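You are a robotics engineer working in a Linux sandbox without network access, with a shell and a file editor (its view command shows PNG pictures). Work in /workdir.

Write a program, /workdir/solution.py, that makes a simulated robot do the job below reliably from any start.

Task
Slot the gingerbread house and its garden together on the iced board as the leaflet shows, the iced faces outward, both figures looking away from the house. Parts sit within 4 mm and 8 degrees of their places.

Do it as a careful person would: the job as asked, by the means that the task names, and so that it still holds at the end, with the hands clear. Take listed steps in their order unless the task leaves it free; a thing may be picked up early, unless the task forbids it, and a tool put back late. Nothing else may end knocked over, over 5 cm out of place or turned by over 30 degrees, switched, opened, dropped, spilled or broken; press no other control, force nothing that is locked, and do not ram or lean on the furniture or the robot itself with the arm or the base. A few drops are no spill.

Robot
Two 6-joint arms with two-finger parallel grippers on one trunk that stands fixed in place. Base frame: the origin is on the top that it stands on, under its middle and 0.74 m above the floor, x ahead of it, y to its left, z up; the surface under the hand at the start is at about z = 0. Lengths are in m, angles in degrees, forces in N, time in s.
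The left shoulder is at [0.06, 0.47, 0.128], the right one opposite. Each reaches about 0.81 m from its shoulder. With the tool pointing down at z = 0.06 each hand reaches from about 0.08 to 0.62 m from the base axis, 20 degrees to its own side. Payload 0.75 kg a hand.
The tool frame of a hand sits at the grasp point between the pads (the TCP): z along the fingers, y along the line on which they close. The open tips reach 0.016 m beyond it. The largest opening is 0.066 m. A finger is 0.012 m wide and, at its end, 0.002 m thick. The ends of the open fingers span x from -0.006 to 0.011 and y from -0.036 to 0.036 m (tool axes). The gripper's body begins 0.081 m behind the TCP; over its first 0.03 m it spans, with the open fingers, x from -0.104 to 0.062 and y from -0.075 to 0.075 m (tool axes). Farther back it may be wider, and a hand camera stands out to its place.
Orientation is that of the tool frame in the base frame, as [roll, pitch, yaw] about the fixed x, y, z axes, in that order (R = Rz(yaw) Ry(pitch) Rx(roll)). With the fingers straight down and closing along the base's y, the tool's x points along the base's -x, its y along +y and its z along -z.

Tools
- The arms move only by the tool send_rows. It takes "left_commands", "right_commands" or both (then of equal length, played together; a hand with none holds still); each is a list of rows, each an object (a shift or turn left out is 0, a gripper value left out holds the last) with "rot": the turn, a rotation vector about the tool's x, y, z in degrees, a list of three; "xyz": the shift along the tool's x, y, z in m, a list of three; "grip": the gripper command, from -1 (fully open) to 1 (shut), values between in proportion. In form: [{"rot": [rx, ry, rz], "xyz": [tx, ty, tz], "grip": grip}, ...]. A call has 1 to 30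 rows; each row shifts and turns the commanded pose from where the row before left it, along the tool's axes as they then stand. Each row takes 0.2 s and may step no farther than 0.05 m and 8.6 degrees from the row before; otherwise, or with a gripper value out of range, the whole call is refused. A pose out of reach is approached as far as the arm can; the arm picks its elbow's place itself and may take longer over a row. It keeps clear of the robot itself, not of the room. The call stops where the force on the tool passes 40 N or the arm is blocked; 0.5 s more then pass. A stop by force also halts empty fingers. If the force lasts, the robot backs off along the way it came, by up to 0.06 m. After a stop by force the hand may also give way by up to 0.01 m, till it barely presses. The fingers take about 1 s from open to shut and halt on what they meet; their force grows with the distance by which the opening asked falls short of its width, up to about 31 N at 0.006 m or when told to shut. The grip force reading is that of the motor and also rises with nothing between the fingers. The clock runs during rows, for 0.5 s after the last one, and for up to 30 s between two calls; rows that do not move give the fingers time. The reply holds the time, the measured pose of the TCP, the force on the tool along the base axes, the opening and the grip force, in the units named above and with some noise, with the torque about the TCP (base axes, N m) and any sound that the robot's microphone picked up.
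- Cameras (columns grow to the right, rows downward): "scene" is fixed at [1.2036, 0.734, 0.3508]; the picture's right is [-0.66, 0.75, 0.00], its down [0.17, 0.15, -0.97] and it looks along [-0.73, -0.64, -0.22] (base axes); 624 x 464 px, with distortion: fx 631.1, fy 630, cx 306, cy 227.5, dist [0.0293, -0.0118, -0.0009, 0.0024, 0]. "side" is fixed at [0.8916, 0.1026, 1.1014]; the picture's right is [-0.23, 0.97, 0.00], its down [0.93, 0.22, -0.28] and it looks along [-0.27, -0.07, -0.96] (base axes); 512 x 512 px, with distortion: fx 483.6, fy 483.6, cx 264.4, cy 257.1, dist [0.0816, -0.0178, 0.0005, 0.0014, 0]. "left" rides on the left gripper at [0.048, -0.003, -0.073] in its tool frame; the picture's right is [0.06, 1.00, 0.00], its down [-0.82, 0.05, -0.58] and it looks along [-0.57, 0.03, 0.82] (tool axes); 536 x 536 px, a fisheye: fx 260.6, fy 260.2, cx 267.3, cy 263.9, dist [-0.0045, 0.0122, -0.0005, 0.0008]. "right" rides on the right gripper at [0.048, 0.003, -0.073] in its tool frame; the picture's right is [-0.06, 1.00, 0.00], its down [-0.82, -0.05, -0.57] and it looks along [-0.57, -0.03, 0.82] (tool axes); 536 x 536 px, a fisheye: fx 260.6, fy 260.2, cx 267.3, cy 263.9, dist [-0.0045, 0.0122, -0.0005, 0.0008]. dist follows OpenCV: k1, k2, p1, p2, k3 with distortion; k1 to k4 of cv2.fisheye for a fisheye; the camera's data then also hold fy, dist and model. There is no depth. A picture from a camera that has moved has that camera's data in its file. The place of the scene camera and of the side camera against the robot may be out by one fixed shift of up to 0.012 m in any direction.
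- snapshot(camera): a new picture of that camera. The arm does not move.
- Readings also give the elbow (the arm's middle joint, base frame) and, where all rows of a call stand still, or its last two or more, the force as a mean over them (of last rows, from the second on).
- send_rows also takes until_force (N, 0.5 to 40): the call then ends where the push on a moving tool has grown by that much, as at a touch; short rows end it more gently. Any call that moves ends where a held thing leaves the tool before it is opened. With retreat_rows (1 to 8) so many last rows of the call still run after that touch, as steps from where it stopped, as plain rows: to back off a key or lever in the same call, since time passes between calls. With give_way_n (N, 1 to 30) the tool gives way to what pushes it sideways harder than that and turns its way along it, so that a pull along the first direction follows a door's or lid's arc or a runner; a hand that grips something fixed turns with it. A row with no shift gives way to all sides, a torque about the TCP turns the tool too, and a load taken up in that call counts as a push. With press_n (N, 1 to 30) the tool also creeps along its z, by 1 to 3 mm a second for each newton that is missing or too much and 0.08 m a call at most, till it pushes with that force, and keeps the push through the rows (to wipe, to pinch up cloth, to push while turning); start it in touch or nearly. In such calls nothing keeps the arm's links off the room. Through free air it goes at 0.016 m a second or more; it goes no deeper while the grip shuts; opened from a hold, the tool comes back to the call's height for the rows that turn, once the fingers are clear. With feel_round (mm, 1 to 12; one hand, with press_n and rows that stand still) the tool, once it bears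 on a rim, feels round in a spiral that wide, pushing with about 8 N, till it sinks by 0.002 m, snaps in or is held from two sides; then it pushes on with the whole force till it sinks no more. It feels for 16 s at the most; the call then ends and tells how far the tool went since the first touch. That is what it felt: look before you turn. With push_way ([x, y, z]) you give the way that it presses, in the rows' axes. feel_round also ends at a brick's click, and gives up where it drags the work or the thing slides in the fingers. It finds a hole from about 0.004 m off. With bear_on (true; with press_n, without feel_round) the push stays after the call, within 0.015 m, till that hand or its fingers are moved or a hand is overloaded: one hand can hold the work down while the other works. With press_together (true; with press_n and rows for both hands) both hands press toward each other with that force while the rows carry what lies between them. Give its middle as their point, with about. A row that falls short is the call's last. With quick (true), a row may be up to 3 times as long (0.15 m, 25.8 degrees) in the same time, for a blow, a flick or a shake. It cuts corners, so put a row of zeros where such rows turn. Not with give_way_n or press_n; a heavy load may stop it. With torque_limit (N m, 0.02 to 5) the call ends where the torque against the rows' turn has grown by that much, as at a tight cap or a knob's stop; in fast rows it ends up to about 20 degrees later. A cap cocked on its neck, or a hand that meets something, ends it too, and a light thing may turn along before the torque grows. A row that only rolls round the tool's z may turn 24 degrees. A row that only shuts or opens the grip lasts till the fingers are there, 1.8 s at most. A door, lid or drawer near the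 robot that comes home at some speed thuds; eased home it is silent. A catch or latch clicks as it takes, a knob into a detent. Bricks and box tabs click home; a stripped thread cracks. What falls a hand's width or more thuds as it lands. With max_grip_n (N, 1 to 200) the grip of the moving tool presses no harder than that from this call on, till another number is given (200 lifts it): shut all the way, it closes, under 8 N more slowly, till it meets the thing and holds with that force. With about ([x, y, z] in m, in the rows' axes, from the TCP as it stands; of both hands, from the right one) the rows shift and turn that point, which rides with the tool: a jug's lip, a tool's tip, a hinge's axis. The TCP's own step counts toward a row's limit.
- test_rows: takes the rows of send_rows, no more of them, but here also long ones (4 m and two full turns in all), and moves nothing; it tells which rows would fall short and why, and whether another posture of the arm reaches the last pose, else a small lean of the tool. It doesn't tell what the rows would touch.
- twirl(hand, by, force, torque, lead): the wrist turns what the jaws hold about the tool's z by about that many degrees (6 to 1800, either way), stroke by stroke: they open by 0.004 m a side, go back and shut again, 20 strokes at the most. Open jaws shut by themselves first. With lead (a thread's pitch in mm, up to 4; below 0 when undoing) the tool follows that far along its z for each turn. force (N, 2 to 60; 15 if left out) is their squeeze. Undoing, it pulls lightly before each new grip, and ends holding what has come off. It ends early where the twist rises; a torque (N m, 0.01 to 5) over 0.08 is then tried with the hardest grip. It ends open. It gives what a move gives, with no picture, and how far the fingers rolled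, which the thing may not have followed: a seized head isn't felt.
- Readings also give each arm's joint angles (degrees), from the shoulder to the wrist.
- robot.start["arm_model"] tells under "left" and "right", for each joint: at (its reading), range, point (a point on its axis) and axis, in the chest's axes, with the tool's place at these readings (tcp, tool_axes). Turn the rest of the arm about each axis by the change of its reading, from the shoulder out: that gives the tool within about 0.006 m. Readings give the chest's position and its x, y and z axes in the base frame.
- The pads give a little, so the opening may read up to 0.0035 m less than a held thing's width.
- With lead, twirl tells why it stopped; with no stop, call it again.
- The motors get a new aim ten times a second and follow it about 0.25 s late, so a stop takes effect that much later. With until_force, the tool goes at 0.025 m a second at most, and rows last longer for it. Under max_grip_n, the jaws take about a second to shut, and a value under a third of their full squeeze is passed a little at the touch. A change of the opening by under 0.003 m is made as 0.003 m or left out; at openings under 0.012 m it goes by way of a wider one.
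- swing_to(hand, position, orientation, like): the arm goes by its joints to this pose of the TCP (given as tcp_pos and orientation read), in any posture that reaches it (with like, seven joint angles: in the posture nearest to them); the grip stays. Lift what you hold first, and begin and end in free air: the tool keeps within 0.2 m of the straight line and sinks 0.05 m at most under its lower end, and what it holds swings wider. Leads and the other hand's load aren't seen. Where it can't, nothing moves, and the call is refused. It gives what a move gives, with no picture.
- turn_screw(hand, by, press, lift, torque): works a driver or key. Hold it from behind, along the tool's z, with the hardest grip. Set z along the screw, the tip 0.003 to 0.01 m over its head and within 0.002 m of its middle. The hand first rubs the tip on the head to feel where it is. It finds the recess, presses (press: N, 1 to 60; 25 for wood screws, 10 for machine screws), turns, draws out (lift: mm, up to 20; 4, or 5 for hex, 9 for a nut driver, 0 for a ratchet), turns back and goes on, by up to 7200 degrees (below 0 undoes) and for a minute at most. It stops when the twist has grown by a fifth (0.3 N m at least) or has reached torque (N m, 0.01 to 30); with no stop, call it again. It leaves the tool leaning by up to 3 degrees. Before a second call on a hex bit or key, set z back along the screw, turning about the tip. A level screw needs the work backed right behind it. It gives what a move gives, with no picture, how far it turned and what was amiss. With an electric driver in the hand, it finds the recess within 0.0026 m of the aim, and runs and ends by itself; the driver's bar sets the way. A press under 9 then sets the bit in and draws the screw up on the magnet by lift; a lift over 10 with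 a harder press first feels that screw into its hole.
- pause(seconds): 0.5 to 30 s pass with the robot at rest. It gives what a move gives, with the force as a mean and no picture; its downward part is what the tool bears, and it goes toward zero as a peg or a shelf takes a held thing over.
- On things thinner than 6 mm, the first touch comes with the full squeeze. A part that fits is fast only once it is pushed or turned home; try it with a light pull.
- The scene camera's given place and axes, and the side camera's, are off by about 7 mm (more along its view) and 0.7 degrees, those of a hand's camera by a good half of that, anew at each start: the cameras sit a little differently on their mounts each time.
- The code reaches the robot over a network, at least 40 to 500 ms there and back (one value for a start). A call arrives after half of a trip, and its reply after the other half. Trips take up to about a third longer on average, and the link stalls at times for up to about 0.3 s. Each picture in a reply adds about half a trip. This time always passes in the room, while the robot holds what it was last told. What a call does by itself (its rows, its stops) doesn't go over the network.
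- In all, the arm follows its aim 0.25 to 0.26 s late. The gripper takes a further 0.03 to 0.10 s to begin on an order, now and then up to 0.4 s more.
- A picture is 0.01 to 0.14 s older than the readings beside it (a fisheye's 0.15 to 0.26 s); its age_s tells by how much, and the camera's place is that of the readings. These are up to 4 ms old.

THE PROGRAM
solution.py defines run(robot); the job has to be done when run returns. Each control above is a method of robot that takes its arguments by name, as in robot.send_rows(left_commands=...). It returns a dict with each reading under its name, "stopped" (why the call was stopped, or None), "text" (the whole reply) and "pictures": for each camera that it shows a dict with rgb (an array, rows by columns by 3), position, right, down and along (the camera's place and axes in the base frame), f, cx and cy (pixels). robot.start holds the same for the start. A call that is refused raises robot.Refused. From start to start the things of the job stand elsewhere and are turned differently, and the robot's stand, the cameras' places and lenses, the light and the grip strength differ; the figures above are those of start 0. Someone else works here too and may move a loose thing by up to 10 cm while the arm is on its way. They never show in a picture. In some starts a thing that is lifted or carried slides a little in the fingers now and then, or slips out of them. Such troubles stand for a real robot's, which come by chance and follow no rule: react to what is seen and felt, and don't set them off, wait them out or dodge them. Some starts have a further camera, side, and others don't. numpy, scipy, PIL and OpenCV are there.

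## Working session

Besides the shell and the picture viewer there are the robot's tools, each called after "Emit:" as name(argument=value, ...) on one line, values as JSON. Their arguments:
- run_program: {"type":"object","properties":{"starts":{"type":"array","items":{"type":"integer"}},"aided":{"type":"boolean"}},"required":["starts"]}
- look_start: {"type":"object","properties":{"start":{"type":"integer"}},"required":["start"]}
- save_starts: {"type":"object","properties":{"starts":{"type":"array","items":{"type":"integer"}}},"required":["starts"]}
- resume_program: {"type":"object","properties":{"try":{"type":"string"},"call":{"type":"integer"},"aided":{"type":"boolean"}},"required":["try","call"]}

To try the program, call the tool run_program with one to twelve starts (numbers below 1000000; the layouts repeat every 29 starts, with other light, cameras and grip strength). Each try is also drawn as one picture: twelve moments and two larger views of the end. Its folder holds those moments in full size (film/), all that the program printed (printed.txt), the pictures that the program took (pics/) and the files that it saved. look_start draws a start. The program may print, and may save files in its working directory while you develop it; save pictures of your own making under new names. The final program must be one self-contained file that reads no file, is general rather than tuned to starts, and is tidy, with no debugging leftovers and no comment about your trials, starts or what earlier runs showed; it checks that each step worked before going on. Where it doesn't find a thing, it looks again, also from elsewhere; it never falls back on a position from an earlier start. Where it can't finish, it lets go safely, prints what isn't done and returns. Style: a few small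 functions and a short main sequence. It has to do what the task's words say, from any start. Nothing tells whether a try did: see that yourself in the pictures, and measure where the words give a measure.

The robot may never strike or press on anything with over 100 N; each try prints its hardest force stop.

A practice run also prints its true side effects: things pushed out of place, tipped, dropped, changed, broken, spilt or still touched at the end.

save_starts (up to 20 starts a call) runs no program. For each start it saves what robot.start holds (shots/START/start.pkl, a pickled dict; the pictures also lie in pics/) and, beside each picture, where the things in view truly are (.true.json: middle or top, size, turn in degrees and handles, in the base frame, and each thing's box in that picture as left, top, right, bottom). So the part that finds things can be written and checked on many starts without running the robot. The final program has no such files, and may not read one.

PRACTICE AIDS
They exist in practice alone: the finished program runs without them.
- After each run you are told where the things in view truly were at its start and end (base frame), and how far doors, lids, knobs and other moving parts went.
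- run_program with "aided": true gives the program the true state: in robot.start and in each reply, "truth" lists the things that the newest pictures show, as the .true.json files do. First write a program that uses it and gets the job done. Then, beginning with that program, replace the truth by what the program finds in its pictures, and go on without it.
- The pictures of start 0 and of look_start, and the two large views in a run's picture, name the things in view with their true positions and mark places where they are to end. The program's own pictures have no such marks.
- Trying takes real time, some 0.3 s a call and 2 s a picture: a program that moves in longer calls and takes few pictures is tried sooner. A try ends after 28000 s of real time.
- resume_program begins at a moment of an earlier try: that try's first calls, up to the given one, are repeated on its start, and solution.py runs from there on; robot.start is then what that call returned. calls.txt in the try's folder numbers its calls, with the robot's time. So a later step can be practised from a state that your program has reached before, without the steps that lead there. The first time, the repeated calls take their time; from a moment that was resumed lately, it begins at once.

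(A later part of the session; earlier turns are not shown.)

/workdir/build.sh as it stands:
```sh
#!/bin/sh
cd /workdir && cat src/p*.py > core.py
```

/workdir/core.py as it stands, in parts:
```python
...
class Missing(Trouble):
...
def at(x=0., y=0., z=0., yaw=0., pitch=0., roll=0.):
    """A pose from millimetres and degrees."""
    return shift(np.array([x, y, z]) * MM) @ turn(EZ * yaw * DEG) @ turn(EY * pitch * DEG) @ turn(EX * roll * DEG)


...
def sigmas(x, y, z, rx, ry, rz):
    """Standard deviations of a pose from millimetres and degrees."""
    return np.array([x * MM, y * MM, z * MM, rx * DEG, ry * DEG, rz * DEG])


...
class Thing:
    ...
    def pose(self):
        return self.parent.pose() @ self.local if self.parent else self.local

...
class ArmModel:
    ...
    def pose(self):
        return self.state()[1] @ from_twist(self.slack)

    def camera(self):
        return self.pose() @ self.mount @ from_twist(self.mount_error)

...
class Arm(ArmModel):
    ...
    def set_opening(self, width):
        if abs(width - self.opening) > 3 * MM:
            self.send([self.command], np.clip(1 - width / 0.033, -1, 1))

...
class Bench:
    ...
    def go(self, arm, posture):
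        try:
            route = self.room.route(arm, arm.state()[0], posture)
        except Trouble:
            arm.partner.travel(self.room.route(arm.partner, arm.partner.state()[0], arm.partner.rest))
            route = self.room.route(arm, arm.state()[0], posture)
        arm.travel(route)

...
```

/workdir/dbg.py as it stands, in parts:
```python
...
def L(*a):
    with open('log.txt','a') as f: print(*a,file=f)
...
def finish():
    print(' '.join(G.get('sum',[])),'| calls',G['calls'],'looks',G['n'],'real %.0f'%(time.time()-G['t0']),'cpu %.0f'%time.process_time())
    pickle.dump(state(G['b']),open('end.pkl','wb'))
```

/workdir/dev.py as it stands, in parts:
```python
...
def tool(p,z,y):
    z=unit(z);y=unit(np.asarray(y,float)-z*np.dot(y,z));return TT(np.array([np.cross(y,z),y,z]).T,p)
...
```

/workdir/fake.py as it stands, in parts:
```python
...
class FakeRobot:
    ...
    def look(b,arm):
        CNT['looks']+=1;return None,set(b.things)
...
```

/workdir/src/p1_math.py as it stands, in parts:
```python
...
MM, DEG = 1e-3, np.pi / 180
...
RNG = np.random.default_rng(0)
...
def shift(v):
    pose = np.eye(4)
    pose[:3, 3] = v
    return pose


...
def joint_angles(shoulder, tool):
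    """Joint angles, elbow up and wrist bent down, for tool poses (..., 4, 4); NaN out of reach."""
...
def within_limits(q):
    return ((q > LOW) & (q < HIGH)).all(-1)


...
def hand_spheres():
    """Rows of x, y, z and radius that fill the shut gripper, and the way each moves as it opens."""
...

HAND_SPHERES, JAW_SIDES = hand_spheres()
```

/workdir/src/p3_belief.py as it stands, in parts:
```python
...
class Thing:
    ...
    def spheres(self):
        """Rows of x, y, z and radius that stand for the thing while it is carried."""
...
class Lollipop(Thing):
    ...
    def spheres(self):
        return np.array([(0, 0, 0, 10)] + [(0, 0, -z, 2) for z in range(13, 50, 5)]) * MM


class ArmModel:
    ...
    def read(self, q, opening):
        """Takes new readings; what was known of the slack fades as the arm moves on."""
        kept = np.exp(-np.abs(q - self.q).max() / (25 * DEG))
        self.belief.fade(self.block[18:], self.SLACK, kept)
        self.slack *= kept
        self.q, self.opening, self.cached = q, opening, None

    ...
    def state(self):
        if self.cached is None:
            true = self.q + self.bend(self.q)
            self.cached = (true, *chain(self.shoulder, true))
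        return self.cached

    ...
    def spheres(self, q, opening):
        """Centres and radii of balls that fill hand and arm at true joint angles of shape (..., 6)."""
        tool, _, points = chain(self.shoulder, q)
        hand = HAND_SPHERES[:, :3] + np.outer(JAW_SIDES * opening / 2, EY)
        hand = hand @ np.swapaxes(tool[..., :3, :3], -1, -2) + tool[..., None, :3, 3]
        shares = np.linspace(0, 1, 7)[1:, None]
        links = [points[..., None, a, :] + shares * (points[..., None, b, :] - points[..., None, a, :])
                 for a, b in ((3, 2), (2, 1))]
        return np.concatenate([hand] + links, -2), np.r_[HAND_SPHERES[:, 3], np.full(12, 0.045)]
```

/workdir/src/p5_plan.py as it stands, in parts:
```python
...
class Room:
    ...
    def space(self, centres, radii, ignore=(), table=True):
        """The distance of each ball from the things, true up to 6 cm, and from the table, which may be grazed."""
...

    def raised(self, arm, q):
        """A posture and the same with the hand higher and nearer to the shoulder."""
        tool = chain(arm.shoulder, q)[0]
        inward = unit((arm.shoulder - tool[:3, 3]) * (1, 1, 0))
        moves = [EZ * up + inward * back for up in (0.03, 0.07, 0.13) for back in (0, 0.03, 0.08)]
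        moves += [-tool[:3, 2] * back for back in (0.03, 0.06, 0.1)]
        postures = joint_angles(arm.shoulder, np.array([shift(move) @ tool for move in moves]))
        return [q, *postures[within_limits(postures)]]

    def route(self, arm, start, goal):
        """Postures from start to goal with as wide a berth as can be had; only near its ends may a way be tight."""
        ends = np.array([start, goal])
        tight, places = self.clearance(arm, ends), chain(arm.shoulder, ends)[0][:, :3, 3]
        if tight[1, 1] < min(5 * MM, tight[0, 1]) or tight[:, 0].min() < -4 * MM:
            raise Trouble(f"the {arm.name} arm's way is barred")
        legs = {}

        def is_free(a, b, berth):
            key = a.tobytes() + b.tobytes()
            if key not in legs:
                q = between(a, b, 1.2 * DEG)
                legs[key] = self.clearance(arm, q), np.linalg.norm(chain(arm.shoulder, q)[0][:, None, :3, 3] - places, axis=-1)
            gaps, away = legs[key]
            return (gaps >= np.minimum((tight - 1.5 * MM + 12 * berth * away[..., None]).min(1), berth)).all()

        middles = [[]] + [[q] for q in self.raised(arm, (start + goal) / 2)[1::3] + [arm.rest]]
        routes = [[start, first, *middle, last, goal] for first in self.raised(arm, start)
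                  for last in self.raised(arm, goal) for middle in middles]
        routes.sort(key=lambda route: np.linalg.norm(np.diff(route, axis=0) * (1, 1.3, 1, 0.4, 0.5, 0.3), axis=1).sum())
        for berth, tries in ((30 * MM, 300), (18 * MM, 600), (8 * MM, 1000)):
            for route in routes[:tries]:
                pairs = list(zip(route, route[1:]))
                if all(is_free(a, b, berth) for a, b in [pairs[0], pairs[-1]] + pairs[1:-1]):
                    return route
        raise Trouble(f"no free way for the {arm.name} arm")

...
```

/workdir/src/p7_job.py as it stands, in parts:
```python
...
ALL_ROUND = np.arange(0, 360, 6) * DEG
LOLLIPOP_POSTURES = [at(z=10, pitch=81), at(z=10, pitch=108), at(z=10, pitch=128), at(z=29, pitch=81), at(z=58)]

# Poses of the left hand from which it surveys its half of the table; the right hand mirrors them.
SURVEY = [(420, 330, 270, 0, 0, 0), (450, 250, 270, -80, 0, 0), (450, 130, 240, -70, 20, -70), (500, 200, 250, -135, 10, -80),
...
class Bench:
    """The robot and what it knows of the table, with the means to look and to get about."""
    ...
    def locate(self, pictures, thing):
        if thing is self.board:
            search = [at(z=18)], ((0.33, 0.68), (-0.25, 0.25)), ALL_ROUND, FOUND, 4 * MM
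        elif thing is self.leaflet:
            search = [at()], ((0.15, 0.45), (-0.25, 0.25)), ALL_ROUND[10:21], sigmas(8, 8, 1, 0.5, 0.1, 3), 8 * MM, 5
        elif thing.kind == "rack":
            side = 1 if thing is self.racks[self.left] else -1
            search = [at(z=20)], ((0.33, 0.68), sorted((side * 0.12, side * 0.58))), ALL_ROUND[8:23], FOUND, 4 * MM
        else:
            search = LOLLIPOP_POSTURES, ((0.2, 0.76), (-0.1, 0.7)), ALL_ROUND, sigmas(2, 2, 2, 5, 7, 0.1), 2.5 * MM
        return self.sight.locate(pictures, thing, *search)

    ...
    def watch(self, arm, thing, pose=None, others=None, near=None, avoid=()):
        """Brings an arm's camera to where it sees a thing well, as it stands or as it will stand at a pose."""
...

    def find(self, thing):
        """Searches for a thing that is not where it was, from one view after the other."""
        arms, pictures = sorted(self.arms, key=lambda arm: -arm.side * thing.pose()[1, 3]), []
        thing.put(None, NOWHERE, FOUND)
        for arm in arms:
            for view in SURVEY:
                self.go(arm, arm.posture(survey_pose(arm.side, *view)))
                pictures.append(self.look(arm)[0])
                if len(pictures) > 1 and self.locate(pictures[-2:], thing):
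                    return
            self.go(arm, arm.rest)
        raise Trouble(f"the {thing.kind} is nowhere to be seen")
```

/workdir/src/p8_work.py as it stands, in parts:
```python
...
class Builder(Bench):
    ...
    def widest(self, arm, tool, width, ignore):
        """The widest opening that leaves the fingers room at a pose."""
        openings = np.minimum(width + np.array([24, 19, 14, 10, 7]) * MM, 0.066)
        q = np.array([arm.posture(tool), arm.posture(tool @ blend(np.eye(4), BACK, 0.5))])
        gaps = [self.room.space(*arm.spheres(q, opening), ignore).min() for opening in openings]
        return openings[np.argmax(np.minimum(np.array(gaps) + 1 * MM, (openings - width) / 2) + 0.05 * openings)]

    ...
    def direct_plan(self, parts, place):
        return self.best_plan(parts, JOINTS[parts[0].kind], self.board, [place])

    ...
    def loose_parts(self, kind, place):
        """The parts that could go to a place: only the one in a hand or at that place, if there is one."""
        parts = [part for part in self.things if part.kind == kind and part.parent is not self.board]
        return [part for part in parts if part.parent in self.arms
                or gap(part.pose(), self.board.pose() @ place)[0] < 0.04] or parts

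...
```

```bash
cd /workdir && cat src/p8*.py src/p9*.py; cat dbg.py sol_dev.py
```

```text
# ---------------------------------------------------------------- the work

# Where a part is tried again after it missed its opening, in mm beside the place where that is seen.
SCATTER = np.array([(0, 0), (0, 0), (0, 1), (0, -1), (1.5, 0), (-1.5, 0), (0, 2), (0, -2), (2.5, 1), (-2.5, -1)])

GOOD, POOR = 1.8, 4.5

# The yaw of the board that suits each kind of part and those that follow it.
WISHED_YAWS = {"wall": 180, "door": 180, "door gable": 180, "window gable": 180, "roof": 165, "chimney": 150,
               "lower tree": 135, "upper tree": 135, "lollipop": 195, "snowman": 210, "man": 210, "fence": 210}


class Builder(Bench):
    """Takes parts, fits them and shifts the board into reach."""

    def load(self, arm):
        return next((thing for thing in self.things if thing.parent is arm), None)

    def widest(self, arm, tool, width, ignore):
        """The widest opening that leaves the fingers room at a pose."""
        openings = np.minimum(width + np.array([24, 19, 14, 10, 7]) * MM, 0.066)
        q = np.array([arm.posture(tool), arm.posture(tool @ blend(np.eye(4), BACK, 0.5))])
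        gaps = [self.room.space(*arm.spheres(q, opening), ignore).min() for opening in openings]
        return openings[np.argmax(np.minimum(np.array(gaps) + 1 * MM, (openings - width) / 2) + 0.05 * openings)]

    def grip(self, arm, thing, grasp, width):
        """Closes the fingers on a thing after a last look at it."""
        before, opening = thing.pose(), arm.opening
        self.go(arm, arm.posture(before @ grasp @ BACK))
        self.look(arm)
        if np.dot(gap(before @ grasp, thing.pose() @ grasp), (1, 0.03)) > 8 * MM:
            raise Trouble(f"the {thing.kind} has moved")
        tool = thing.pose() @ grasp
        arm.settle(tool @ BACK, tolerance=1.5 * MM)
        arm.glide(tool @ blend(np.eye(4), BACK, 0.25))
        arm.settle(tool @ blend(np.eye(4), BACK, 0.25))
        arm.settle(tool, tolerance=0.7 * MM)
        arm.set_opening(0)
        if not -3.5 * MM < arm.opening - width < 2 * MM:
            self.release(arm, opening)
            raise Trouble(f"the fingers missed the {thing.kind}")

    def release(self, arm, opening):
        arm.relax()
        arm.set_opening(opening)
        arm.glide(arm.pose() @ BACK)

    def take(self, plan):
        arm, part, before = plan.arm, plan.part, plan.part.pose()
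        tool = before @ plan.roll @ plan.grasp
        arm.set_opening(self.widest(arm, tool, plan.width, (part,)))
        self.watch(arm, part, near=arm.posture(tool @ BACK))
        if part not in self.look(arm)[1]:
            raise Missing(part)
        if np.dot(gap(before, part.pose()), (1, 0.03)) > 8 * MM:
            raise Trouble(f"the {part.kind} has moved")
        self.grip(arm, part, plan.roll @ plan.grasp, plan.width)
        self.attach(plan)
        arm.glide(shift(EZ * 0.024) @ arm.pose())

    def attach(self, plan):
        """The closed fingers have squared the part up; where it lies between them is less sure."""
        arm, part = plan.arm, plan.part
        slip = to_twist(inverse(arm.pose()) @ part.pose() @ plan.roll @ plan.grasp) * (1, 0, 1, 0, 1, 0)
        part.put(arm, from_twist(slip) @ inverse(plan.grasp), np.zeros(6))
        self.doubt_grasp(plan, 1)

    def doubt_grasp(self, plan, scale):
        doubt = sigmas(1.2, 0.25, 1.2, 0.3, 2.5, 0.3) if plan.width < 10 * MM else sigmas(1.2, 0.4, 1.2, 2, 4, 2)
        spread = adjoint(inverse(plan.part.local)) * doubt * scale
        self.belief.covariance[np.ix_(plan.part.block, plan.part.block)] += spread @ spread.T

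    def inspect(self, plan):
        """Both cameras see how the part lies in the fingers and where its base is."""
        seen = self.look(plan.arm.partner)[1] | self.look(plan.arm)[1]
        for thing in (plan.base, plan.part):
            if thing and thing not in seen:
                raise Missing(thing)

    def bring(self, plan):
        """Holds the part over its place, with the other hand's camera on it."""
        arm, hover = plan.arm, plan.hand(plan.joint.top + HOVER, plan.tip)
        hover = shift(EZ * 0.014 + unit((arm.shoulder - hover[:3, 3]) * (1, 1, 0)) * 0.005) @ hover
        postures = [arm.posture(tool) for tool in (hover, plan.hand(0), plan.hand(0) @ BACK)]
        self.go(arm, postures[0])
        try:
            self.watch(arm.partner, plan.part, hover @ plan.part.local, postures)
        except Trouble:
            self.go(arm.partner, arm.partner.rest)
        self.inspect(plan)

    def engage(self, plan, level, aside):
        """Lowers the part to where edges meet and tells whether it passes; a tipped foot is slid into its opening."""
        arm, tip, spot = plan.arm, plan.tip, apply(plan.part.local, plan.joint.foot)
        aside = aside + (0, np.sign(tip) * plan.joint.half / MM / 2)
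        while plan.offset(tip)[0] > level + 15 * MM:
            height = plan.offset(tip)[0]
            arm.step(plan.hand(max(height - 12 * MM, level + 10 * MM), tip, aside), spot)
            if plan.offset(tip)[0] > height - 2 * MM:
                return False
        arm.settle(plan.hand(level + 4 * MM, tip, aside), spot)
        arm.step(plan.hand(level - 5 * MM, tip, aside), spot)
        for force in (0.4, 0.8, 1.2) if tip else (0,):
            if plan.offset(tip)[0] > level - 3 * MM:
                push = -np.sign(tip) * force * plan.place()[:3, 1]
                arm.step(arm.pose(), spot, push)
                arm.step(arm.pose(), spot, push - 3 * plan.place()[:3, :3] @ plan.joint.own_axes[2])
        return plan.offset(tip)[0] < level - 3 * MM

    def press_home(self, plan):
        """Sets the engaged part upright and pushes it down to its seat."""
        arm, spot = plan.arm, apply(plan.part.local, plan.joint.foot)
        height, aside = plan.offset(plan.tip)
        if plan.tip:
            arm.glide(plan.hand(height - 1 * MM, 0, aside), pace=4 * MM)
        for _ in range(7):
            height, aside = plan.offset()
            arm.step(plan.hand(max(height - 9 * MM, -4 * MM), 0, aside), spot)
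            if plan.offset()[0] < 1 * MM:
                break
        return plan.offset()[0] < 2.5 * MM

    def fit(self, plan):
        """Takes the part through its joint; after a miss it is lifted clear and looked at again."""
        for aside in SCATTER:
            if all(self.engage(plan, level, aside) for level in plan.joint.levels) and self.press_home(plan):
                return
            plan.arm.relax()
            plan.arm.glide(plan.hand(plan.joint.top + 2 * HOVER, plan.tip, plan.offset(plan.tip)[1]))
            self.doubt_grasp(plan, 0.5)
            if plan.base:
                self.belief.loosen(plan.base.block, FLAT_DOUBT * 2)
            self.inspect(plan)
        raise Trouble(f"the {plan.part.kind} does not go into its place")

    def let_go(self, plan):
        """Releases the part and makes sure that it sits where it should."""
        arm, part, base = plan.arm, plan.part, plan.base
        sunk, aside = plan.offset()
        opening = self.widest(arm, arm.pose(), plan.width, (part,))
        part.put(None, plan.joint.pose(plan.place(), max(sunk, 0), 0, aside), FREE_DOUBT)
        self.release(arm, opening)
        if base:
            self.belief.loosen(base.block, FLAT_DOUBT * 2)
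        if part not in self.look(arm.partner)[1] | self.look(arm)[1]:
            raise Missing(part)
        if base:
            middle = shift(part.bounds()[0])
            distance, angle = gap(plan.place() @ middle, part.pose() @ middle)
            if distance > 3.5 * MM or angle > 7 * DEG:
                raise Trouble(f"the {part.kind} does not sit in its place")
            part.put(base, plan.local, SEATED)

    def carry_out(self, plan):
        if plan.part.parent is not plan.arm:
            self.take(plan)
        self.bring(plan)
        self.fit(plan)
        self.let_go(plan)

    def stroke(self, path):
        """Pinches the board and draws it along a path as far as that grip reaches."""
        board = self.board
        arm, grasp, width, count = plan_stroke(self.room, [arm for arm in self.arms if not self.load(arm)], board, path)
        arm.set_opening(width + 4.5 * MM)
        self.grip(arm, board, grasp, width)
        try:
            for states in [*np.split(path[1:count], range(2, count - 2, 4)), None]:
                hold = inverse(board.pose()) @ arm.pose()
                hold[2] = grasp[2]
                hold = aimed(hold[:3, 3], hold[:3, 2], hold[:3, 1] * (1, 1, 0))
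                if states is None:
                    lag = path[count - 1] - board_state(board.pose())
                    states = [path[count - 1] + np.clip((*lag[:2], wrap(lag[2] / SWING) * SWING), -12 * MM, 12 * MM)]
                arm.glide(*[board_pose(state) @ hold for state in states], pace=8 * MM)
                board.put(None, board_pose(board_state(arm.pose() @ inverse(hold))), sigmas(2, 2, 0.3, 0.05, 0.05, 0.3))
                swing = adjoint(shift(hold[:3, 3]))[:, 5] * 4 * DEG
                self.belief.covariance[np.ix_(board.block, board.block)] += np.outer(swing, swing)
                if board not in self.look(arm)[1]:
                    raise Missing(board)
        finally:
            self.release(arm, width + 4.5 * MM)
            self.belief.loosen(board.block, FLAT_DOUBT * 3)
        self.look(arm)

    def shift_board(self, goal):
        for _ in range(8):
            if np.dot(gap(self.board.pose(), board_pose(goal)), (1, SWING)) < 20 * MM:
                return
            self.stroke(board_path(self.room, board_state(self.board.pose()), goal))

    def best_plan(self, parts, joint, base, places):
        return min((plan_move(self.room, arm, part, joint, base, places) for part in parts
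                    for arm in self.arms if part.parent is not arm.partner), key=lambda plan: plan.cost)

    def direct_plan(self, parts, place):
        return self.best_plan(parts, JOINTS[parts[0].kind], self.board, [place])

    def best_state(self, parts, place):
        """The cost of placing a part, and the state of the board for which it is least; long turns cost extra."""
        now, side, best = self.board.local, np.sign(parts[0].pose()[1, 3]), (np.inf, None)
        options = [(0.4 * abs(wrap((yaw - WISHED_YAWS[parts[0].kind]) * DEG)) + 0.4 * abs(wrap(yaw * DEG - heading(now)))
                    + 0.3 * (y == 0), y, yaw) for yaw in range(0, 360, 15) for y in (0, 90 * side)]
        for extra, y, yaw in sorted(options)[:32]:
            if best[0] > GOOD + extra - 0.3:
                state = free_state(self.room, 400, y, yaw)
                self.board.local = board_pose(state)
                best = min(best, (self.direct_plan(parts, place).cost + extra, state), key=lambda entry: entry[0])
        self.board.local = now
        return best

    def stopovers(self, part):
        """Free places where a part can be set down to be taken anew: its joint, the base and the pose on that."""
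        if part.kind == "lollipop":
            options = [(LAYING, None, at(x, y, 10, yaw, pitch=81)) for yaw in (180, 135, 225)
                       for y in (560, 600, 490, 420, 350, 280, 210) for x in (440, 370, 300)]
        else:
            options = [(JOINTS[part.kind], self.racks[arm], local @ at(yaw=yaw)) for arm in self.arms
                       for local in RACK_SLOTS[arm.name].get(part.kind, ()) for yaw in (0, 180)]
        rows = part.spheres()
        return [(joint, base, local) for joint, base, local in options
                if self.room.space(apply(base.pose() @ local if base else local, rows[:, :3]) + EZ * 0.03 * (not base),
                                   rows[:, 3], (part, base), table=False).min() > (4 if base else 25) * MM]

    def detour(self, parts, place):
        """The cost of going by way of a stopover, and the plan that leads there."""
        best = np.inf, None
        for part in parts:
            stands = part.parent, part.local
            for joint, base, local in self.stopovers(part):
                if best[0] > POOR:
                    plan = self.best_plan([part], joint, base, [local])
                    if plan.cost < best[0]:
                        part.parent, part.local = base, local
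                        onward = min(self.direct_plan([part], place).cost, self.best_state([part], place)[0])
                        best = min(best, (plan.cost + onward, plan), key=lambda entry: entry[0])
                        part.parent, part.local = stands
        return best

    def loose_parts(self, kind, place):
        """The parts that could go to a place: only the one in a hand or at that place, if there is one."""
        parts = [part for part in self.things if part.kind == kind and part.parent is not self.board]
        return [part for part in parts if part.parent in self.arms
                or gap(part.pose(), self.board.pose() @ place)[0] < 0.04] or parts

    def place(self, kind, place):
        """Brings a part to its place; where that is awkward, the board is shifted or the part is taken anew."""
        parts = self.loose_parts(kind, place)
        plan = self.direct_plan(parts, place)
        if plan.cost > GOOD:
            cost, state = self.best_state(parts, place)
            if min(cost, plan.cost) > POOR:
                around, stopover = self.detour(parts, place)
                if around + 1 < min(cost, plan.cost):
                    self.carry_out(stopover)
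                    return False
            if cost < plan.cost - 0.3:
                self.shift_board(state)
                plan = self.direct_plan(parts, place)
        if np.isinf(plan.cost):
            raise Trouble(f"no way to bring the {kind} to its place")
        self.carry_out(plan)
        return True

    def recover(self, trouble):
        """Lifts the hands clear and brings what is believed up to date."""
        for arm in self.arms:
            if self.room.clearance(arm, arm.state()[0][None])[0, 0] < 10 * MM:
                arm.glide(shift(EZ * 0.03) @ arm.pose())
        if isinstance(trouble, Missing) and trouble.thing.parent not in self.arms:
            self.find(self.head(trouble.thing))


def build(builder, kind, place):
    """Tries a step of the leaflet until it is done or all tries are spent."""
    trouble = None
    for _ in range(5):
        try:
            if trouble:
                builder.recover(trouble)
            if builder.place(kind, place):
                return True
            trouble = None
        except Trouble as caught:
            print(caught)
            trouble = caught
    return False


def run(robot):
    builder = Builder(robot)
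    builder.survey()
    for number, (kind, place) in enumerate(STEPS):
        if not build(builder, kind, place):
            print("Not done:", ", ".join(kind for kind, _ in STEPS[number:]))
            break
    for arm in builder.arms:
        builder.go(arm, arm.rest)
"""debug hooks around core (development only)"""
import sys,pickle,time,traceback,os
sys.path.insert(0,'/workdir')
from core import *
import core,dev,vt
np.set_printoptions(precision=1,suppress=True,linewidth=200)
G={'n':0,'calls':0,'t0':time.time()}
def L(*a):
    with open('log.txt','a') as f: print(*a,file=f)
def tw(T): t=to_twist(T);return '[%.1f %.1f %.1f | %.1f %.1f %.1f]'%(*(t[:3]/MM),*(t[3:]/DEG))
def bs(b): s=board_state(b.board.pose());return '(%.0f,%.0f,%.0f)'%(s[0]/MM,s[1]/MM,s[2]/SWING/DEG%360)
def wrap_method(cls,name,before=None,after=None):
    f=getattr(cls,name)
    def g(self,*a,**k):
        if before: before(self,*a,**k)
        r=f(self,*a,**k)
        if after: after(self,r,*a,**k)
        return r
    setattr(cls,name,g)
def state(b):
    ix=lambda p: None if p is None else p.name if isinstance(p,ArmModel) else b.things.index(p)
    return {'things':[(t.kind,ix(t.parent),None if t.local is NOWHERE else t.local.copy()) for t in b.things],'arms':[(a.errors.copy(),a.q,a.opening,a.white_balance,a.command) for a in b.arms],'cov':np.float32(b.belief.covariance)}
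def restore(b,s):
    for t,(k,p,l) in zip(b.things,s['things']):
        t.parent=None if p is None else getattr(b,p) if isinstance(p,str) else b.things[p];t.local=NOWHERE if l is None else l
    for a,(e,q,o,w,c) in zip(b.arms,s['arms']): a.errors[:]=e;a.q,a.opening,a.white_balance,a.command,a.cached=q,o,w,c,None
    b.belief.covariance=np.float64(s['cov'])
def after_snap(a,r):
    G['n']+=1;b=G['b']
    pickle.dump((state(b),a.name,G['raw']),open('look%03d.pkl'%G['n'],'wb'))
_P=Picture.__init__
def P(self,arm,data): G['raw']=data;_P(self,arm,data)
Picture.__init__=P
wrap_method(Arm,'snapshot',after=after_snap)
def after_look(b,r,arm):
    pic,seen=r;o=''
    for h in b.things:
        if b.head(h) is h and h.local is not NOWHERE:
            f=b.sight.family(h);n=sum(x.edges_seen for x in f)
            if n>=12: o+=' %s%s:%d/%d'%('' if h in seen else '!',h.kind[:6],100*sum(x.support*x.edges_seen for x in f)/n,n)
    L('   look %d %s%s'%(G['n'],arm.name[0],o))
wrap_method(Bench,'look',after=after_look)
def after_init(b,r,robot):
    G['b']=b
    for name in ('send_rows','swing_to','pause','snapshot'):
        def mk(f):
            def g(**k): G['calls']+=1;r=f(**k);G['time']=r.get('time_s',G.get('time'));return r
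            return g
        try: setattr(robot,name,mk(getattr(robot,name)))
        except AttributeError: pass
wrap_method(Bench,'__init__',after=after_init)
def after_send(a,r,*x,**k):
    if G.get('trace'): G['trace'](a)
wrap_method(Arm,'send',after=after_send)
def before_fit(b,plan):
    L('   inhand',tw(plan.part.local@plan.grasp),'q',plan.arm.q/DEG);G['eng']=0
    def tr(a):
        h,s=plan.offset(plan.tip);L('      h %.1f aside %s rot'%(h/MM,s),to_twist(inverse(plan.place())@plan.part.pose())[3:]/DEG)
    G['trace']=tr
def end_trace(*a,**k): G['trace']=None
wrap_method(Builder,'fit',before=before_fit)
def after_eng(b,r,plan,level,aside): G['eng']+=not r;L('    engage %.0f'%(level/MM),aside,r)
wrap_method(Builder,'engage',after=after_eng)
wrap_method(Builder,'press_home',after=lambda b,r,p:L('    home',r))
wrap_method(Builder,'let_go',before=end_trace)
def before_co(b,plan):
    G['trace']=None;L('MOVE',plan.part.kind,plan.arm.name,'cost %.1f width %.0f lean %.0f tip %d'%(plan.cost,plan.width/MM,np.arccos(-plan.grasp[2,2])/DEG,plan.tip),'grasp at',plan.grasp[:3,3]/MM,'board',bs(b),'call',G['calls'],'t %.0f'%(time.time()-G['t0']))
def after_co(b,r,plan):
    L('DONE',plan.part.kind,'misses',G['eng'],'seen at',G.get('seat'));G.setdefault('sum',[]).append('%s%s'%(plan.part.kind[:2],G['eng'] or ''))
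wrap_method(Builder,'carry_out',before=before_co,after=after_co)
def before_put(t,parent,local,sigma):
    if isinstance(parent,Thing): G['seat']=tw(inverse(parent.pose()@local)@t.pose())
wrap_method(Thing,'put',before=before_put)
def before_grip(b,arm,thing,grasp,width): G['g0']=thing.pose()
def after_grip(b,r,arm,thing,grasp,width): L('   grip',thing.kind,'w %.1f'%(arm.opening/MM),'err',tw(inverse(thing.pose()@grasp)@arm.pose()),'q',arm.q/DEG)
wrap_method(Builder,'grip',before=before_grip,after=after_grip)
def before_stroke(b,path):
    G['trace']=None;L('STROKE',bs(b),'to',path[-1]/(MM,MM,SWING*DEG),'n',len(path),'call',G['calls']);G['trace']=lambda a:L('      board',bs(b))
def after_stroke(b,r,path): G['trace']=None;L('   stroke end',bs(b));G.setdefault('sum',[]).append('S')
wrap_method(Builder,'stroke',before=before_stroke,after=after_stroke)
def before_rec(b,trouble):
    G['trace']=None;L('TROUBLE',trouble,'call',G['calls'],' <'.join('%s'%f.name for f in traceback.extract_tb(trouble.__traceback__)[::-1] if f.name!='g'))
wrap_method(Builder,'recover',before=before_rec)
def after_survey(b,r): L('SURVEY',[(t.kind,np.round(t.pose()[:3,3]*1e3).tolist(),round(heading(t.pose())/DEG)) for t in b.things if t.parent is None])
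wrap_method(Bench,'survey',after=after_survey)
def finish():
    print(' '.join(G.get('sum',[])),'| calls',G['calls'],'looks',G['n'],'real %.0f'%(time.time()-G['t0']),'cpu %.0f'%time.process_time())
    pickle.dump(state(G['b']),open('end.pkl','wb'))
import sys; sys.path.insert(0,'/workdir')
from dbg import *
def run(robot):
    try: core.run(robot)
    finally: finish()
```

```bash
cd /workdir && cat fake.py fk.sh t17.py t16.py show.py; ls shots/18/pics; nproc; free -g
```

```text
"""kinematic stand-in for the robot: tests planning logic only"""
import sys,pickle,time,traceback
from vt import *
class FakeRobot:
    def __init__(s,n): s.start=pickle.load(open(f'/workdir/shots/{n%29}/start.pkl','rb'))
CNT={'calls':0,'looks':0}
def patch():
    def drive(a,goals,pace,rests=0): a.read(goals[-1].copy(),a.opening);CNT['calls']+=1
    def so(a,w): a.read(a.q,w if w>0 else a.expect)
    Arm.drive=drive;Arm.anchor=lambda a:None;Arm.set_opening=so
    def look(b,arm):
        CNT['looks']+=1;return None,set(b.things)
    Bench.look=look
    g=Builder.grip
    def grip(b,arm,thing,grasp,width): arm.expect=width-0.001;return g(b,arm,thing,grasp,width)
    Builder.grip=grip
    c=Builder.carry_out
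    def co(b,plan):
        LOG.append('%s%s%.1f%s'%(plan.part.kind[:2],plan.arm.name[0].upper(),plan.cost,('r' if plan.width>.01 and plan.part.kind not in('chimney','lollipop') or plan.width<.0045 else '')+('d%.0f'%(16-inverse(plan.grasp)[2,3]*1e3)+'b%.0f'%(np.arccos(abs(plan.grasp[2,1]))/DEG)+'r' if plan.width==.02 else '')+('' if plan.base is b.board else 'P')));c(b,plan)
    Builder.carry_out=co
    lg=Builder.let_go
    def let_go(b,plan):
        plan.arm.read(plan.arm.reading(plan.arm.posture(plan.hand(0))),plan.arm.opening);lg(b,plan)
    Builder.let_go=let_go
    st=Builder.stroke
    def stroke(b,path):
        st(b,path);s=board_state(b.board.pose());LOG.append('[%.0f]'%(s[2]/SWING/DEG%360))
    Builder.stroke=stroke
LOG=[]
def bench(s,pose=None):
    b=Builder(FakeRobot(s));th=truth(s)
    for a in b.arms:
        a.errors[:]=0;a.read(a.rest,0.066);a.command=a.rest
    t=[t for t in th if 'board' in t['name']][0]
    b.board.local=at(t['centre'][0]*1e3,t['centre'][1]*1e3,18,yaw=t['yaw']) if pose is None else at(pose[0],pose[1],18,yaw=pose[2])
    for a,nm,k in ((b.right,'chocolate door','door'),(b.left,'gingerbread man','man')):
        u=[t for t in th if t['name']==nm][0];loc=[p for kk,p in RACKS[a.name] if kk==k][0]
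        b.racks[a].local=at(u['centre'][0]*1e3,u['centre'][1]*1e3,20,yaw=u['yaw'])@inverse(loc)
    b.leaflet.local=at(min(285,t['centre'][0]*1e3-185),0,0,yaw=90)
    for l,x in zip(b.lollipops,(300,400)): l.local=at(x,560,10,yaw=180,pitch=80.8)
    rng=np.random.default_rng(s);cs=[[t['centre'] for t in truth(k) if 'lollipop' in t['name']][0] for k in (s,s+7,s+11,s+13,s+3,s+5)]
    for l in b.lollipops: l.local=NOWHERE
    for l in b.lollipops:
        while l.local is NOWHERE:
            c=np.array(cs.pop(0) if cs else (rng.uniform(.3,.6),.55))*1e3
            for yaw in rng.uniform(0,360,30):
                T=at(c[0],c[1],10,yaw=yaw)@at(x=20)@at(pitch=80.8);r=l.spheres()
                if b.room.space(apply(T,r[:,:3]),r[:,3],(l,),table=False).min()>0: l.local=T;break
    return b
if __name__=='__main__':
  patch()
  for s in map(int,sys.argv[1:]):
    b=bench(s);LOG.clear();t0=time.time()
    W=pickle.load(open('/workdir/w/worlds.pkl','rb'))
    if s in W:
        for t,(k,p,l) in zip(b.things,W[s]['things']): t.local=l
    for kind,local in STEPS:
        try: b.place(kind,local) or b.place(kind,local) or LOG.append('!!twice')
        except Trouble as e:
            LOG.append('!!'+str(e)[:28])
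            for p in b.loose_parts(kind,local)[:1]: p.put(b.board,local,SEATED)
            for a in b.arms: a.read(a.rest,0.066)
    print(s,'%.0fs'%(time.time()-t0),' '.join(x for x in LOG if x[0] in '![' or x[-1] in 'rP' or float(x[3:6])>1.75),flush=True)
#!/bin/sh
cd /workdir; export OMP_NUM_THREADS=1 OPENBLAS_NUM_THREADS=1
echo "$@" | tr ' ' '\n' | xargs -P2 -n1 python fake.py > w/fake.txt 2>&1; sort -n w/fake.txt | cut -c1-200
"""run fake until first trouble, keep state: python t17.py START"""
from fake import *
import dbg;dbg.L=lambda *a:None
s=int(sys.argv[1]);patch();b=bench(s)
W=pickle.load(open('w/worlds.pkl','rb'))
if s in W:
    for t,(_,p,l) in zip(b.things,W[s]['things']): t.local=l
try:
    for kind,loc in STEPS: b.place(kind,loc) or b.place(kind,loc)
except Trouble as e:
    print(e,kind,dbg.bs(b),' '.join(LOG));fr=[(f.f_code.co_name,f.f_locals) for f,_ in traceback.walk_tb(e.__traceback__) if f.f_code.co_name!='g'];print([n for n,_ in fr])
    v=fr[-1][1]
    if 'tight' in v:
        print(v['tight']/MM,v['places']/MM,v['ends']/DEG);a=v['arm'];c,r=b.room.balls(a,v['ends'],a.opening)
        for t in b.things:
            d=t.distance(t.pose(),c)-r
            if t.parent is not a and d.min()<5*MM: print(t.kind,d.min(1)/MM,d.argmin(1))
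    if 'path' in v: print((v['path']/(MM,MM,SWING*DEG))[:6])
    pickle.dump(dbg.state(b),open(f'w/stuck{s}.pkl','wb'))
"""feasibility over board state for one step: python t16.py START STEP"""
from fake import *
s,k=map(int,sys.argv[1:3]);patch();b=bench(s)
for t,(_,p,l) in zip(b.things,pickle.load(open('w/worlds.pkl','rb'))[s]['things']): t.local=l
for kind,loc in STEPS[:k]: b.loose_parts(kind,loc)[0].put(b.board,loc,SEATED)
kind,loc=STEPS[k];parts=b.loose_parts(kind,loc)
for y in (-100,0,100):
    o=''
    for yaw in range(90,290,15):
        st=free_state(b.room,400,y,yaw);b.board.local=board_pose(st);p=b.direct_plan(parts,loc);o+=' %d(%.0f,%.0f):%.1f%s'%(yaw,st[0]*1e3,st[1]*1e3,p.cost,'r' if p.width>.01 else '')
    print(o)
"""python show.py RUN N [N..]: look pictures with the model drawn after matching -> w/show.png"""
import sys;from dbg import *
import fake
def load(run,n):
    s,name,raw=pickle.load(open(f'{run}/look{n:03d}.pkl','rb'));b=Builder(fake.FakeRobot(0));restore(b,s);a=getattr(b,name)
    a.snapshot=lambda:Picture(a,raw);return b,a
if __name__=='__main__':
    import dbg;dbg.L=print
    run=sorted(__import__('glob').glob('/workdir/runs/'+sys.argv[1]+'*'))[0];ims=[]
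    for arg in sys.argv[2:]:
        n,*crop=map(int,arg.split(','));b,a=load(run,n);pic,seen=b.look(a)
        k=1 if not crop else max(1,536//crop[2]);im=vt.draw(b.sight,pic,[t for t in b.things if t.local is not NOWHERE],k=max(k,1)) if not os.environ.get('RAW') else cv2.resize(np.uint8(np.clip(pic.rgb*255,0,255)),None,fx=k,fy=k,interpolation=cv2.INTER_CUBIC)
        if crop: x,y,w=crop;im=cv2.resize(im[y*k:(y+w)*k,x*k:(x+w)*k],(536,536))
        ims.append(im)
    while len(ims)>3 and len(ims)%3: ims.append(ims[0]*0)
    cv2.imwrite('/workdir/w/show.png',np.vstack([np.hstack(ims[i:i+3]) for i in range(0,len(ims),3)])[:,:,::-1])
000_left.json
000_left.png
000_left.true.json
000_right.json
000_right.png
000_right.true.json
000_scene.json
000_scene.png
000_scene.true.json
000_side.json
000_side.png
000_side.true.json
2
               total        used        free      shared  buff/cache   available
Mem:               3           0           3           0           0           3
Swap:              0           0           0
```

View /workdir/shots/18/pics/000_side.png

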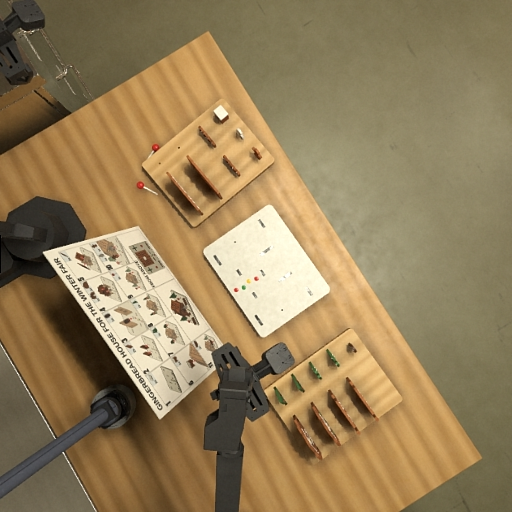

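View /workdir/shots/18/pics/000_scene.png

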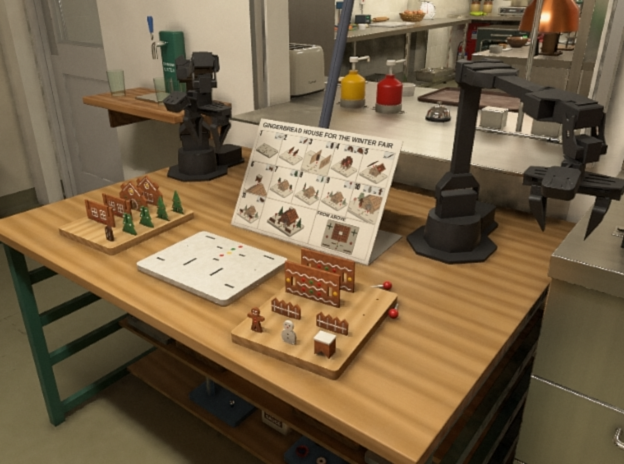

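```bash
cd /workdir && python - <<'E'
import re
def sub(f,a,b):
    s=open(f).read(); assert s.count(a)==1,(f,a,s.count(a)); open(f,'w').write(s.replace(a,b))
sub('src/p3_belief.py',"np.r_[HAND_SPHERES[:, 3], np.full(12, 0.045)]","np.r_[HAND_SPHERES[:, 3], LINK_RADII]")
sub('src/p1_math.py',"HAND_SPHERES, JAW_SIDES = hand_spheres()\n","HAND_SPHERES, JAW_SIDES = hand_spheres()\nLINK_RADII = np.array([45, 45, 45, 45, 45, 48, 30, 27, 27, 32, 45, 45]) * MM\n")
sub('src/p5_plan.py','''        moves += [-tool[:3, 2] * back for back in (0.03, 0.06, 0.1)]
        postures = joint_angles(arm.shoulder, np.array([shift(move) @ tool for move in moves]))
        return [q, *postures[within_limits(postures)]]
''','''        moves += [-tool[:3, 2] * back for back in (0.03, 0.06, 0.1)]
        postures = joint_angles(arm.shoulder, np.array([shift(move) @ tool for move in moves]))
        postures = np.vstack([postures, q + RNG.normal((0, -0.15, 0, 0, 0, 0), (0.12, 0.12, 0.2, 0.25, 0.25, 0.25), (scattered, 6))])
        return [q, *postures[within_limits(postures)]]
''')
sub('src/p5_plan.py','''    def raised(self, arm, q):
        """A posture and the same with the hand higher and nearer to the shoulder."""''','''    def raised(self, arm, q, scattered=0):
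        """A posture, the same with the hand higher and nearer to the shoulder, and some scattered around it."""''')
sub('src/p5_plan.py','''        routes = [[start, first, *middle, last, goal] for first in self.raised(arm, start)
                  for last in self.raised(arm, goal) for middle in middles]
        routes.sort(key=lambda route: np.linalg.norm(np.diff(route, axis=0) * (1, 1.3, 1, 0.4, 0.5, 0.3), axis=1).sum())
        for berth, tries in ((30 * MM, 300), (18 * MM, 600), (8 * MM, 1000)):
            for route in routes[:tries]:
                pairs = list(zip(route, route[1:]))
                if all(is_free(a, b, berth) for a, b in [pairs[0], pairs[-1]] + pairs[1:-1]):
                    return route
''','''        for berth, scattered in ((30 * MM, 0), (18 * MM, 0), (12 * MM, 40), (6 * MM, 80), (3 * MM, 120)):
            if is_free(start, goal, berth):
                return [start, goal]
            firsts = [q for q in self.raised(arm, start, scattered) if is_free(start, q, berth)]
            lasts = [q for q in self.raised(arm, goal, scattered) if is_free(q, goal, berth)]
            routes = [[start, first, *middle, last, goal] for first in firsts for last in lasts for middle in middles]
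            routes.sort(key=lambda route: np.linalg.norm(np.diff(route, axis=0) * (1, 1.3, 1, 0.4, 0.5, 0.3), axis=1).sum())
            for route in routes[:300] + [route for route in routes[300:] if route[2] is arm.rest][:50]:
                if all(is_free(a, b, berth) for a, b in zip(route[1:], route[2:-1])):
                    return route
''')
sub('src/p8_work.py',"np.array([24, 19, 14, 10, 7])","np.array([24, 19, 14, 10, 7, 5])")
sub('src/p8_work.py','''    def grip(self, arm, thing, grasp, width):''','''    def spread(self, arm, opening):
        """Opens the fingers where they have room."""
        if self.room.space(*arm.spheres(arm.state()[0], max(opening, arm.opening))).min() < 10 * MM:
            self.go(arm, arm.rest)
        arm.set_opening(opening)

    def grip(self, arm, thing, grasp, width):''')
sub('src/p8_work.py',"arm.set_opening(self.widest(arm, tool, plan.width, (part,)))","self.spread(arm, self.widest(arm, tool, plan.width, (part,)))")
sub('src/p8_work.py',"arm.set_opening(width + 4.5 * MM)\n        self.grip","self.spread(arm, width + 4.5 * MM)\n        self.grip")
E
./build.sh && time ./fk.sh 1 2 18 7
```

```text
1 93s [195] [255] [240] [120] [135] [150] loL2.3d3b70r loL2.8d3b55rP loL1.3d3b43r snL1.7rP snL1.8 maL0.9P [195] maL1.5r
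2 71s [120] [180] doR2.4 [165] [150] [135] loL0.9d6b90r loL2.3d3b43rP loL1.2d3b43r snL1.8rP snL1.8 maL1.6rP [210]
7 68s [120] [180] [180] [165] [150] loL1.1d3b90r !!no way to bring the lollipop snL1.9 maL0.3P [195]
18 65s [186] [180] [180] [165] [150] [120] loL1.0d6b70r [180] loL1.6d3b33r snL1.8 maL0.4P maL1.5r
real	2m41.212s
user	4m50.173s
sys	0m6.340s
```

```bash
cd /workdir && python - <<'E'
def sub(f,a,b):
    s=open(f).read(); assert s.count(a)==1,(f,a,s.count(a)); open(f,'w').write(s.replace(a,b))
sub('src/p7_job.py','''    def find(self, thing):''','''    def study(self, arm, lollipop):
        """Settles how a lollipop lies, from close by and from several sides."""
        pictures, eyes = [], []
        for _ in range(3):
            self.watch(arm, lollipop, avoid=eyes)
            pictures.append(self.look(arm)[0])
            eyes.append(arm.camera()[:3, 3])
        region = lollipop.pose()[:2, 3:] + (-0.02, 0.02)
        if not self.sight.locate(pictures, lollipop, LOLLIPOP_POSTURES, region, ALL_ROUND, LOLLIPOP_DOUBT, 1.2 * MM):
            raise Missing(lollipop)

    def find(self, thing):''')
sub('src/p7_job.py',"ALL_ROUND, sigmas(2, 2, 2, 5, 7, 0.1), 2.5 * MM","ALL_ROUND, LOLLIPOP_DOUBT, 2.5 * MM")
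sub('src/p7_job.py',"at(z=58)]\n","at(z=58)]\nLOLLIPOP_DOUBT = sigmas(2, 2, 2, 5, 7, 0.1)\n")
sub('src/p8_work.py','''        parts = self.loose_parts(kind, place)
        plan = self.direct_plan(parts, place)
''','''        parts = self.loose_parts(kind, place)
        for part in parts:
            if kind == "lollipop" and part.parent is None:
                self.study(self.left, part)
        plan = self.direct_plan(parts, place)
''')
sub('fake.py',"    Bench.look=look\n","    Bench.look=look;Bench.study=lambda *a:None\n")
sub('dbg.py',"def finish():","def after_study(b,r,arm,t): L('STUDY',np.round(t.pose()[:3,3]*1e3,1),'axis',np.round(t.pose()[:3,2],2).tolist())\nwrap_method(Bench,'study',after=after_study)\ndef finish():")
E
./build.sh && cp sol_dev.py solution.py
```

```text
(no output)
```

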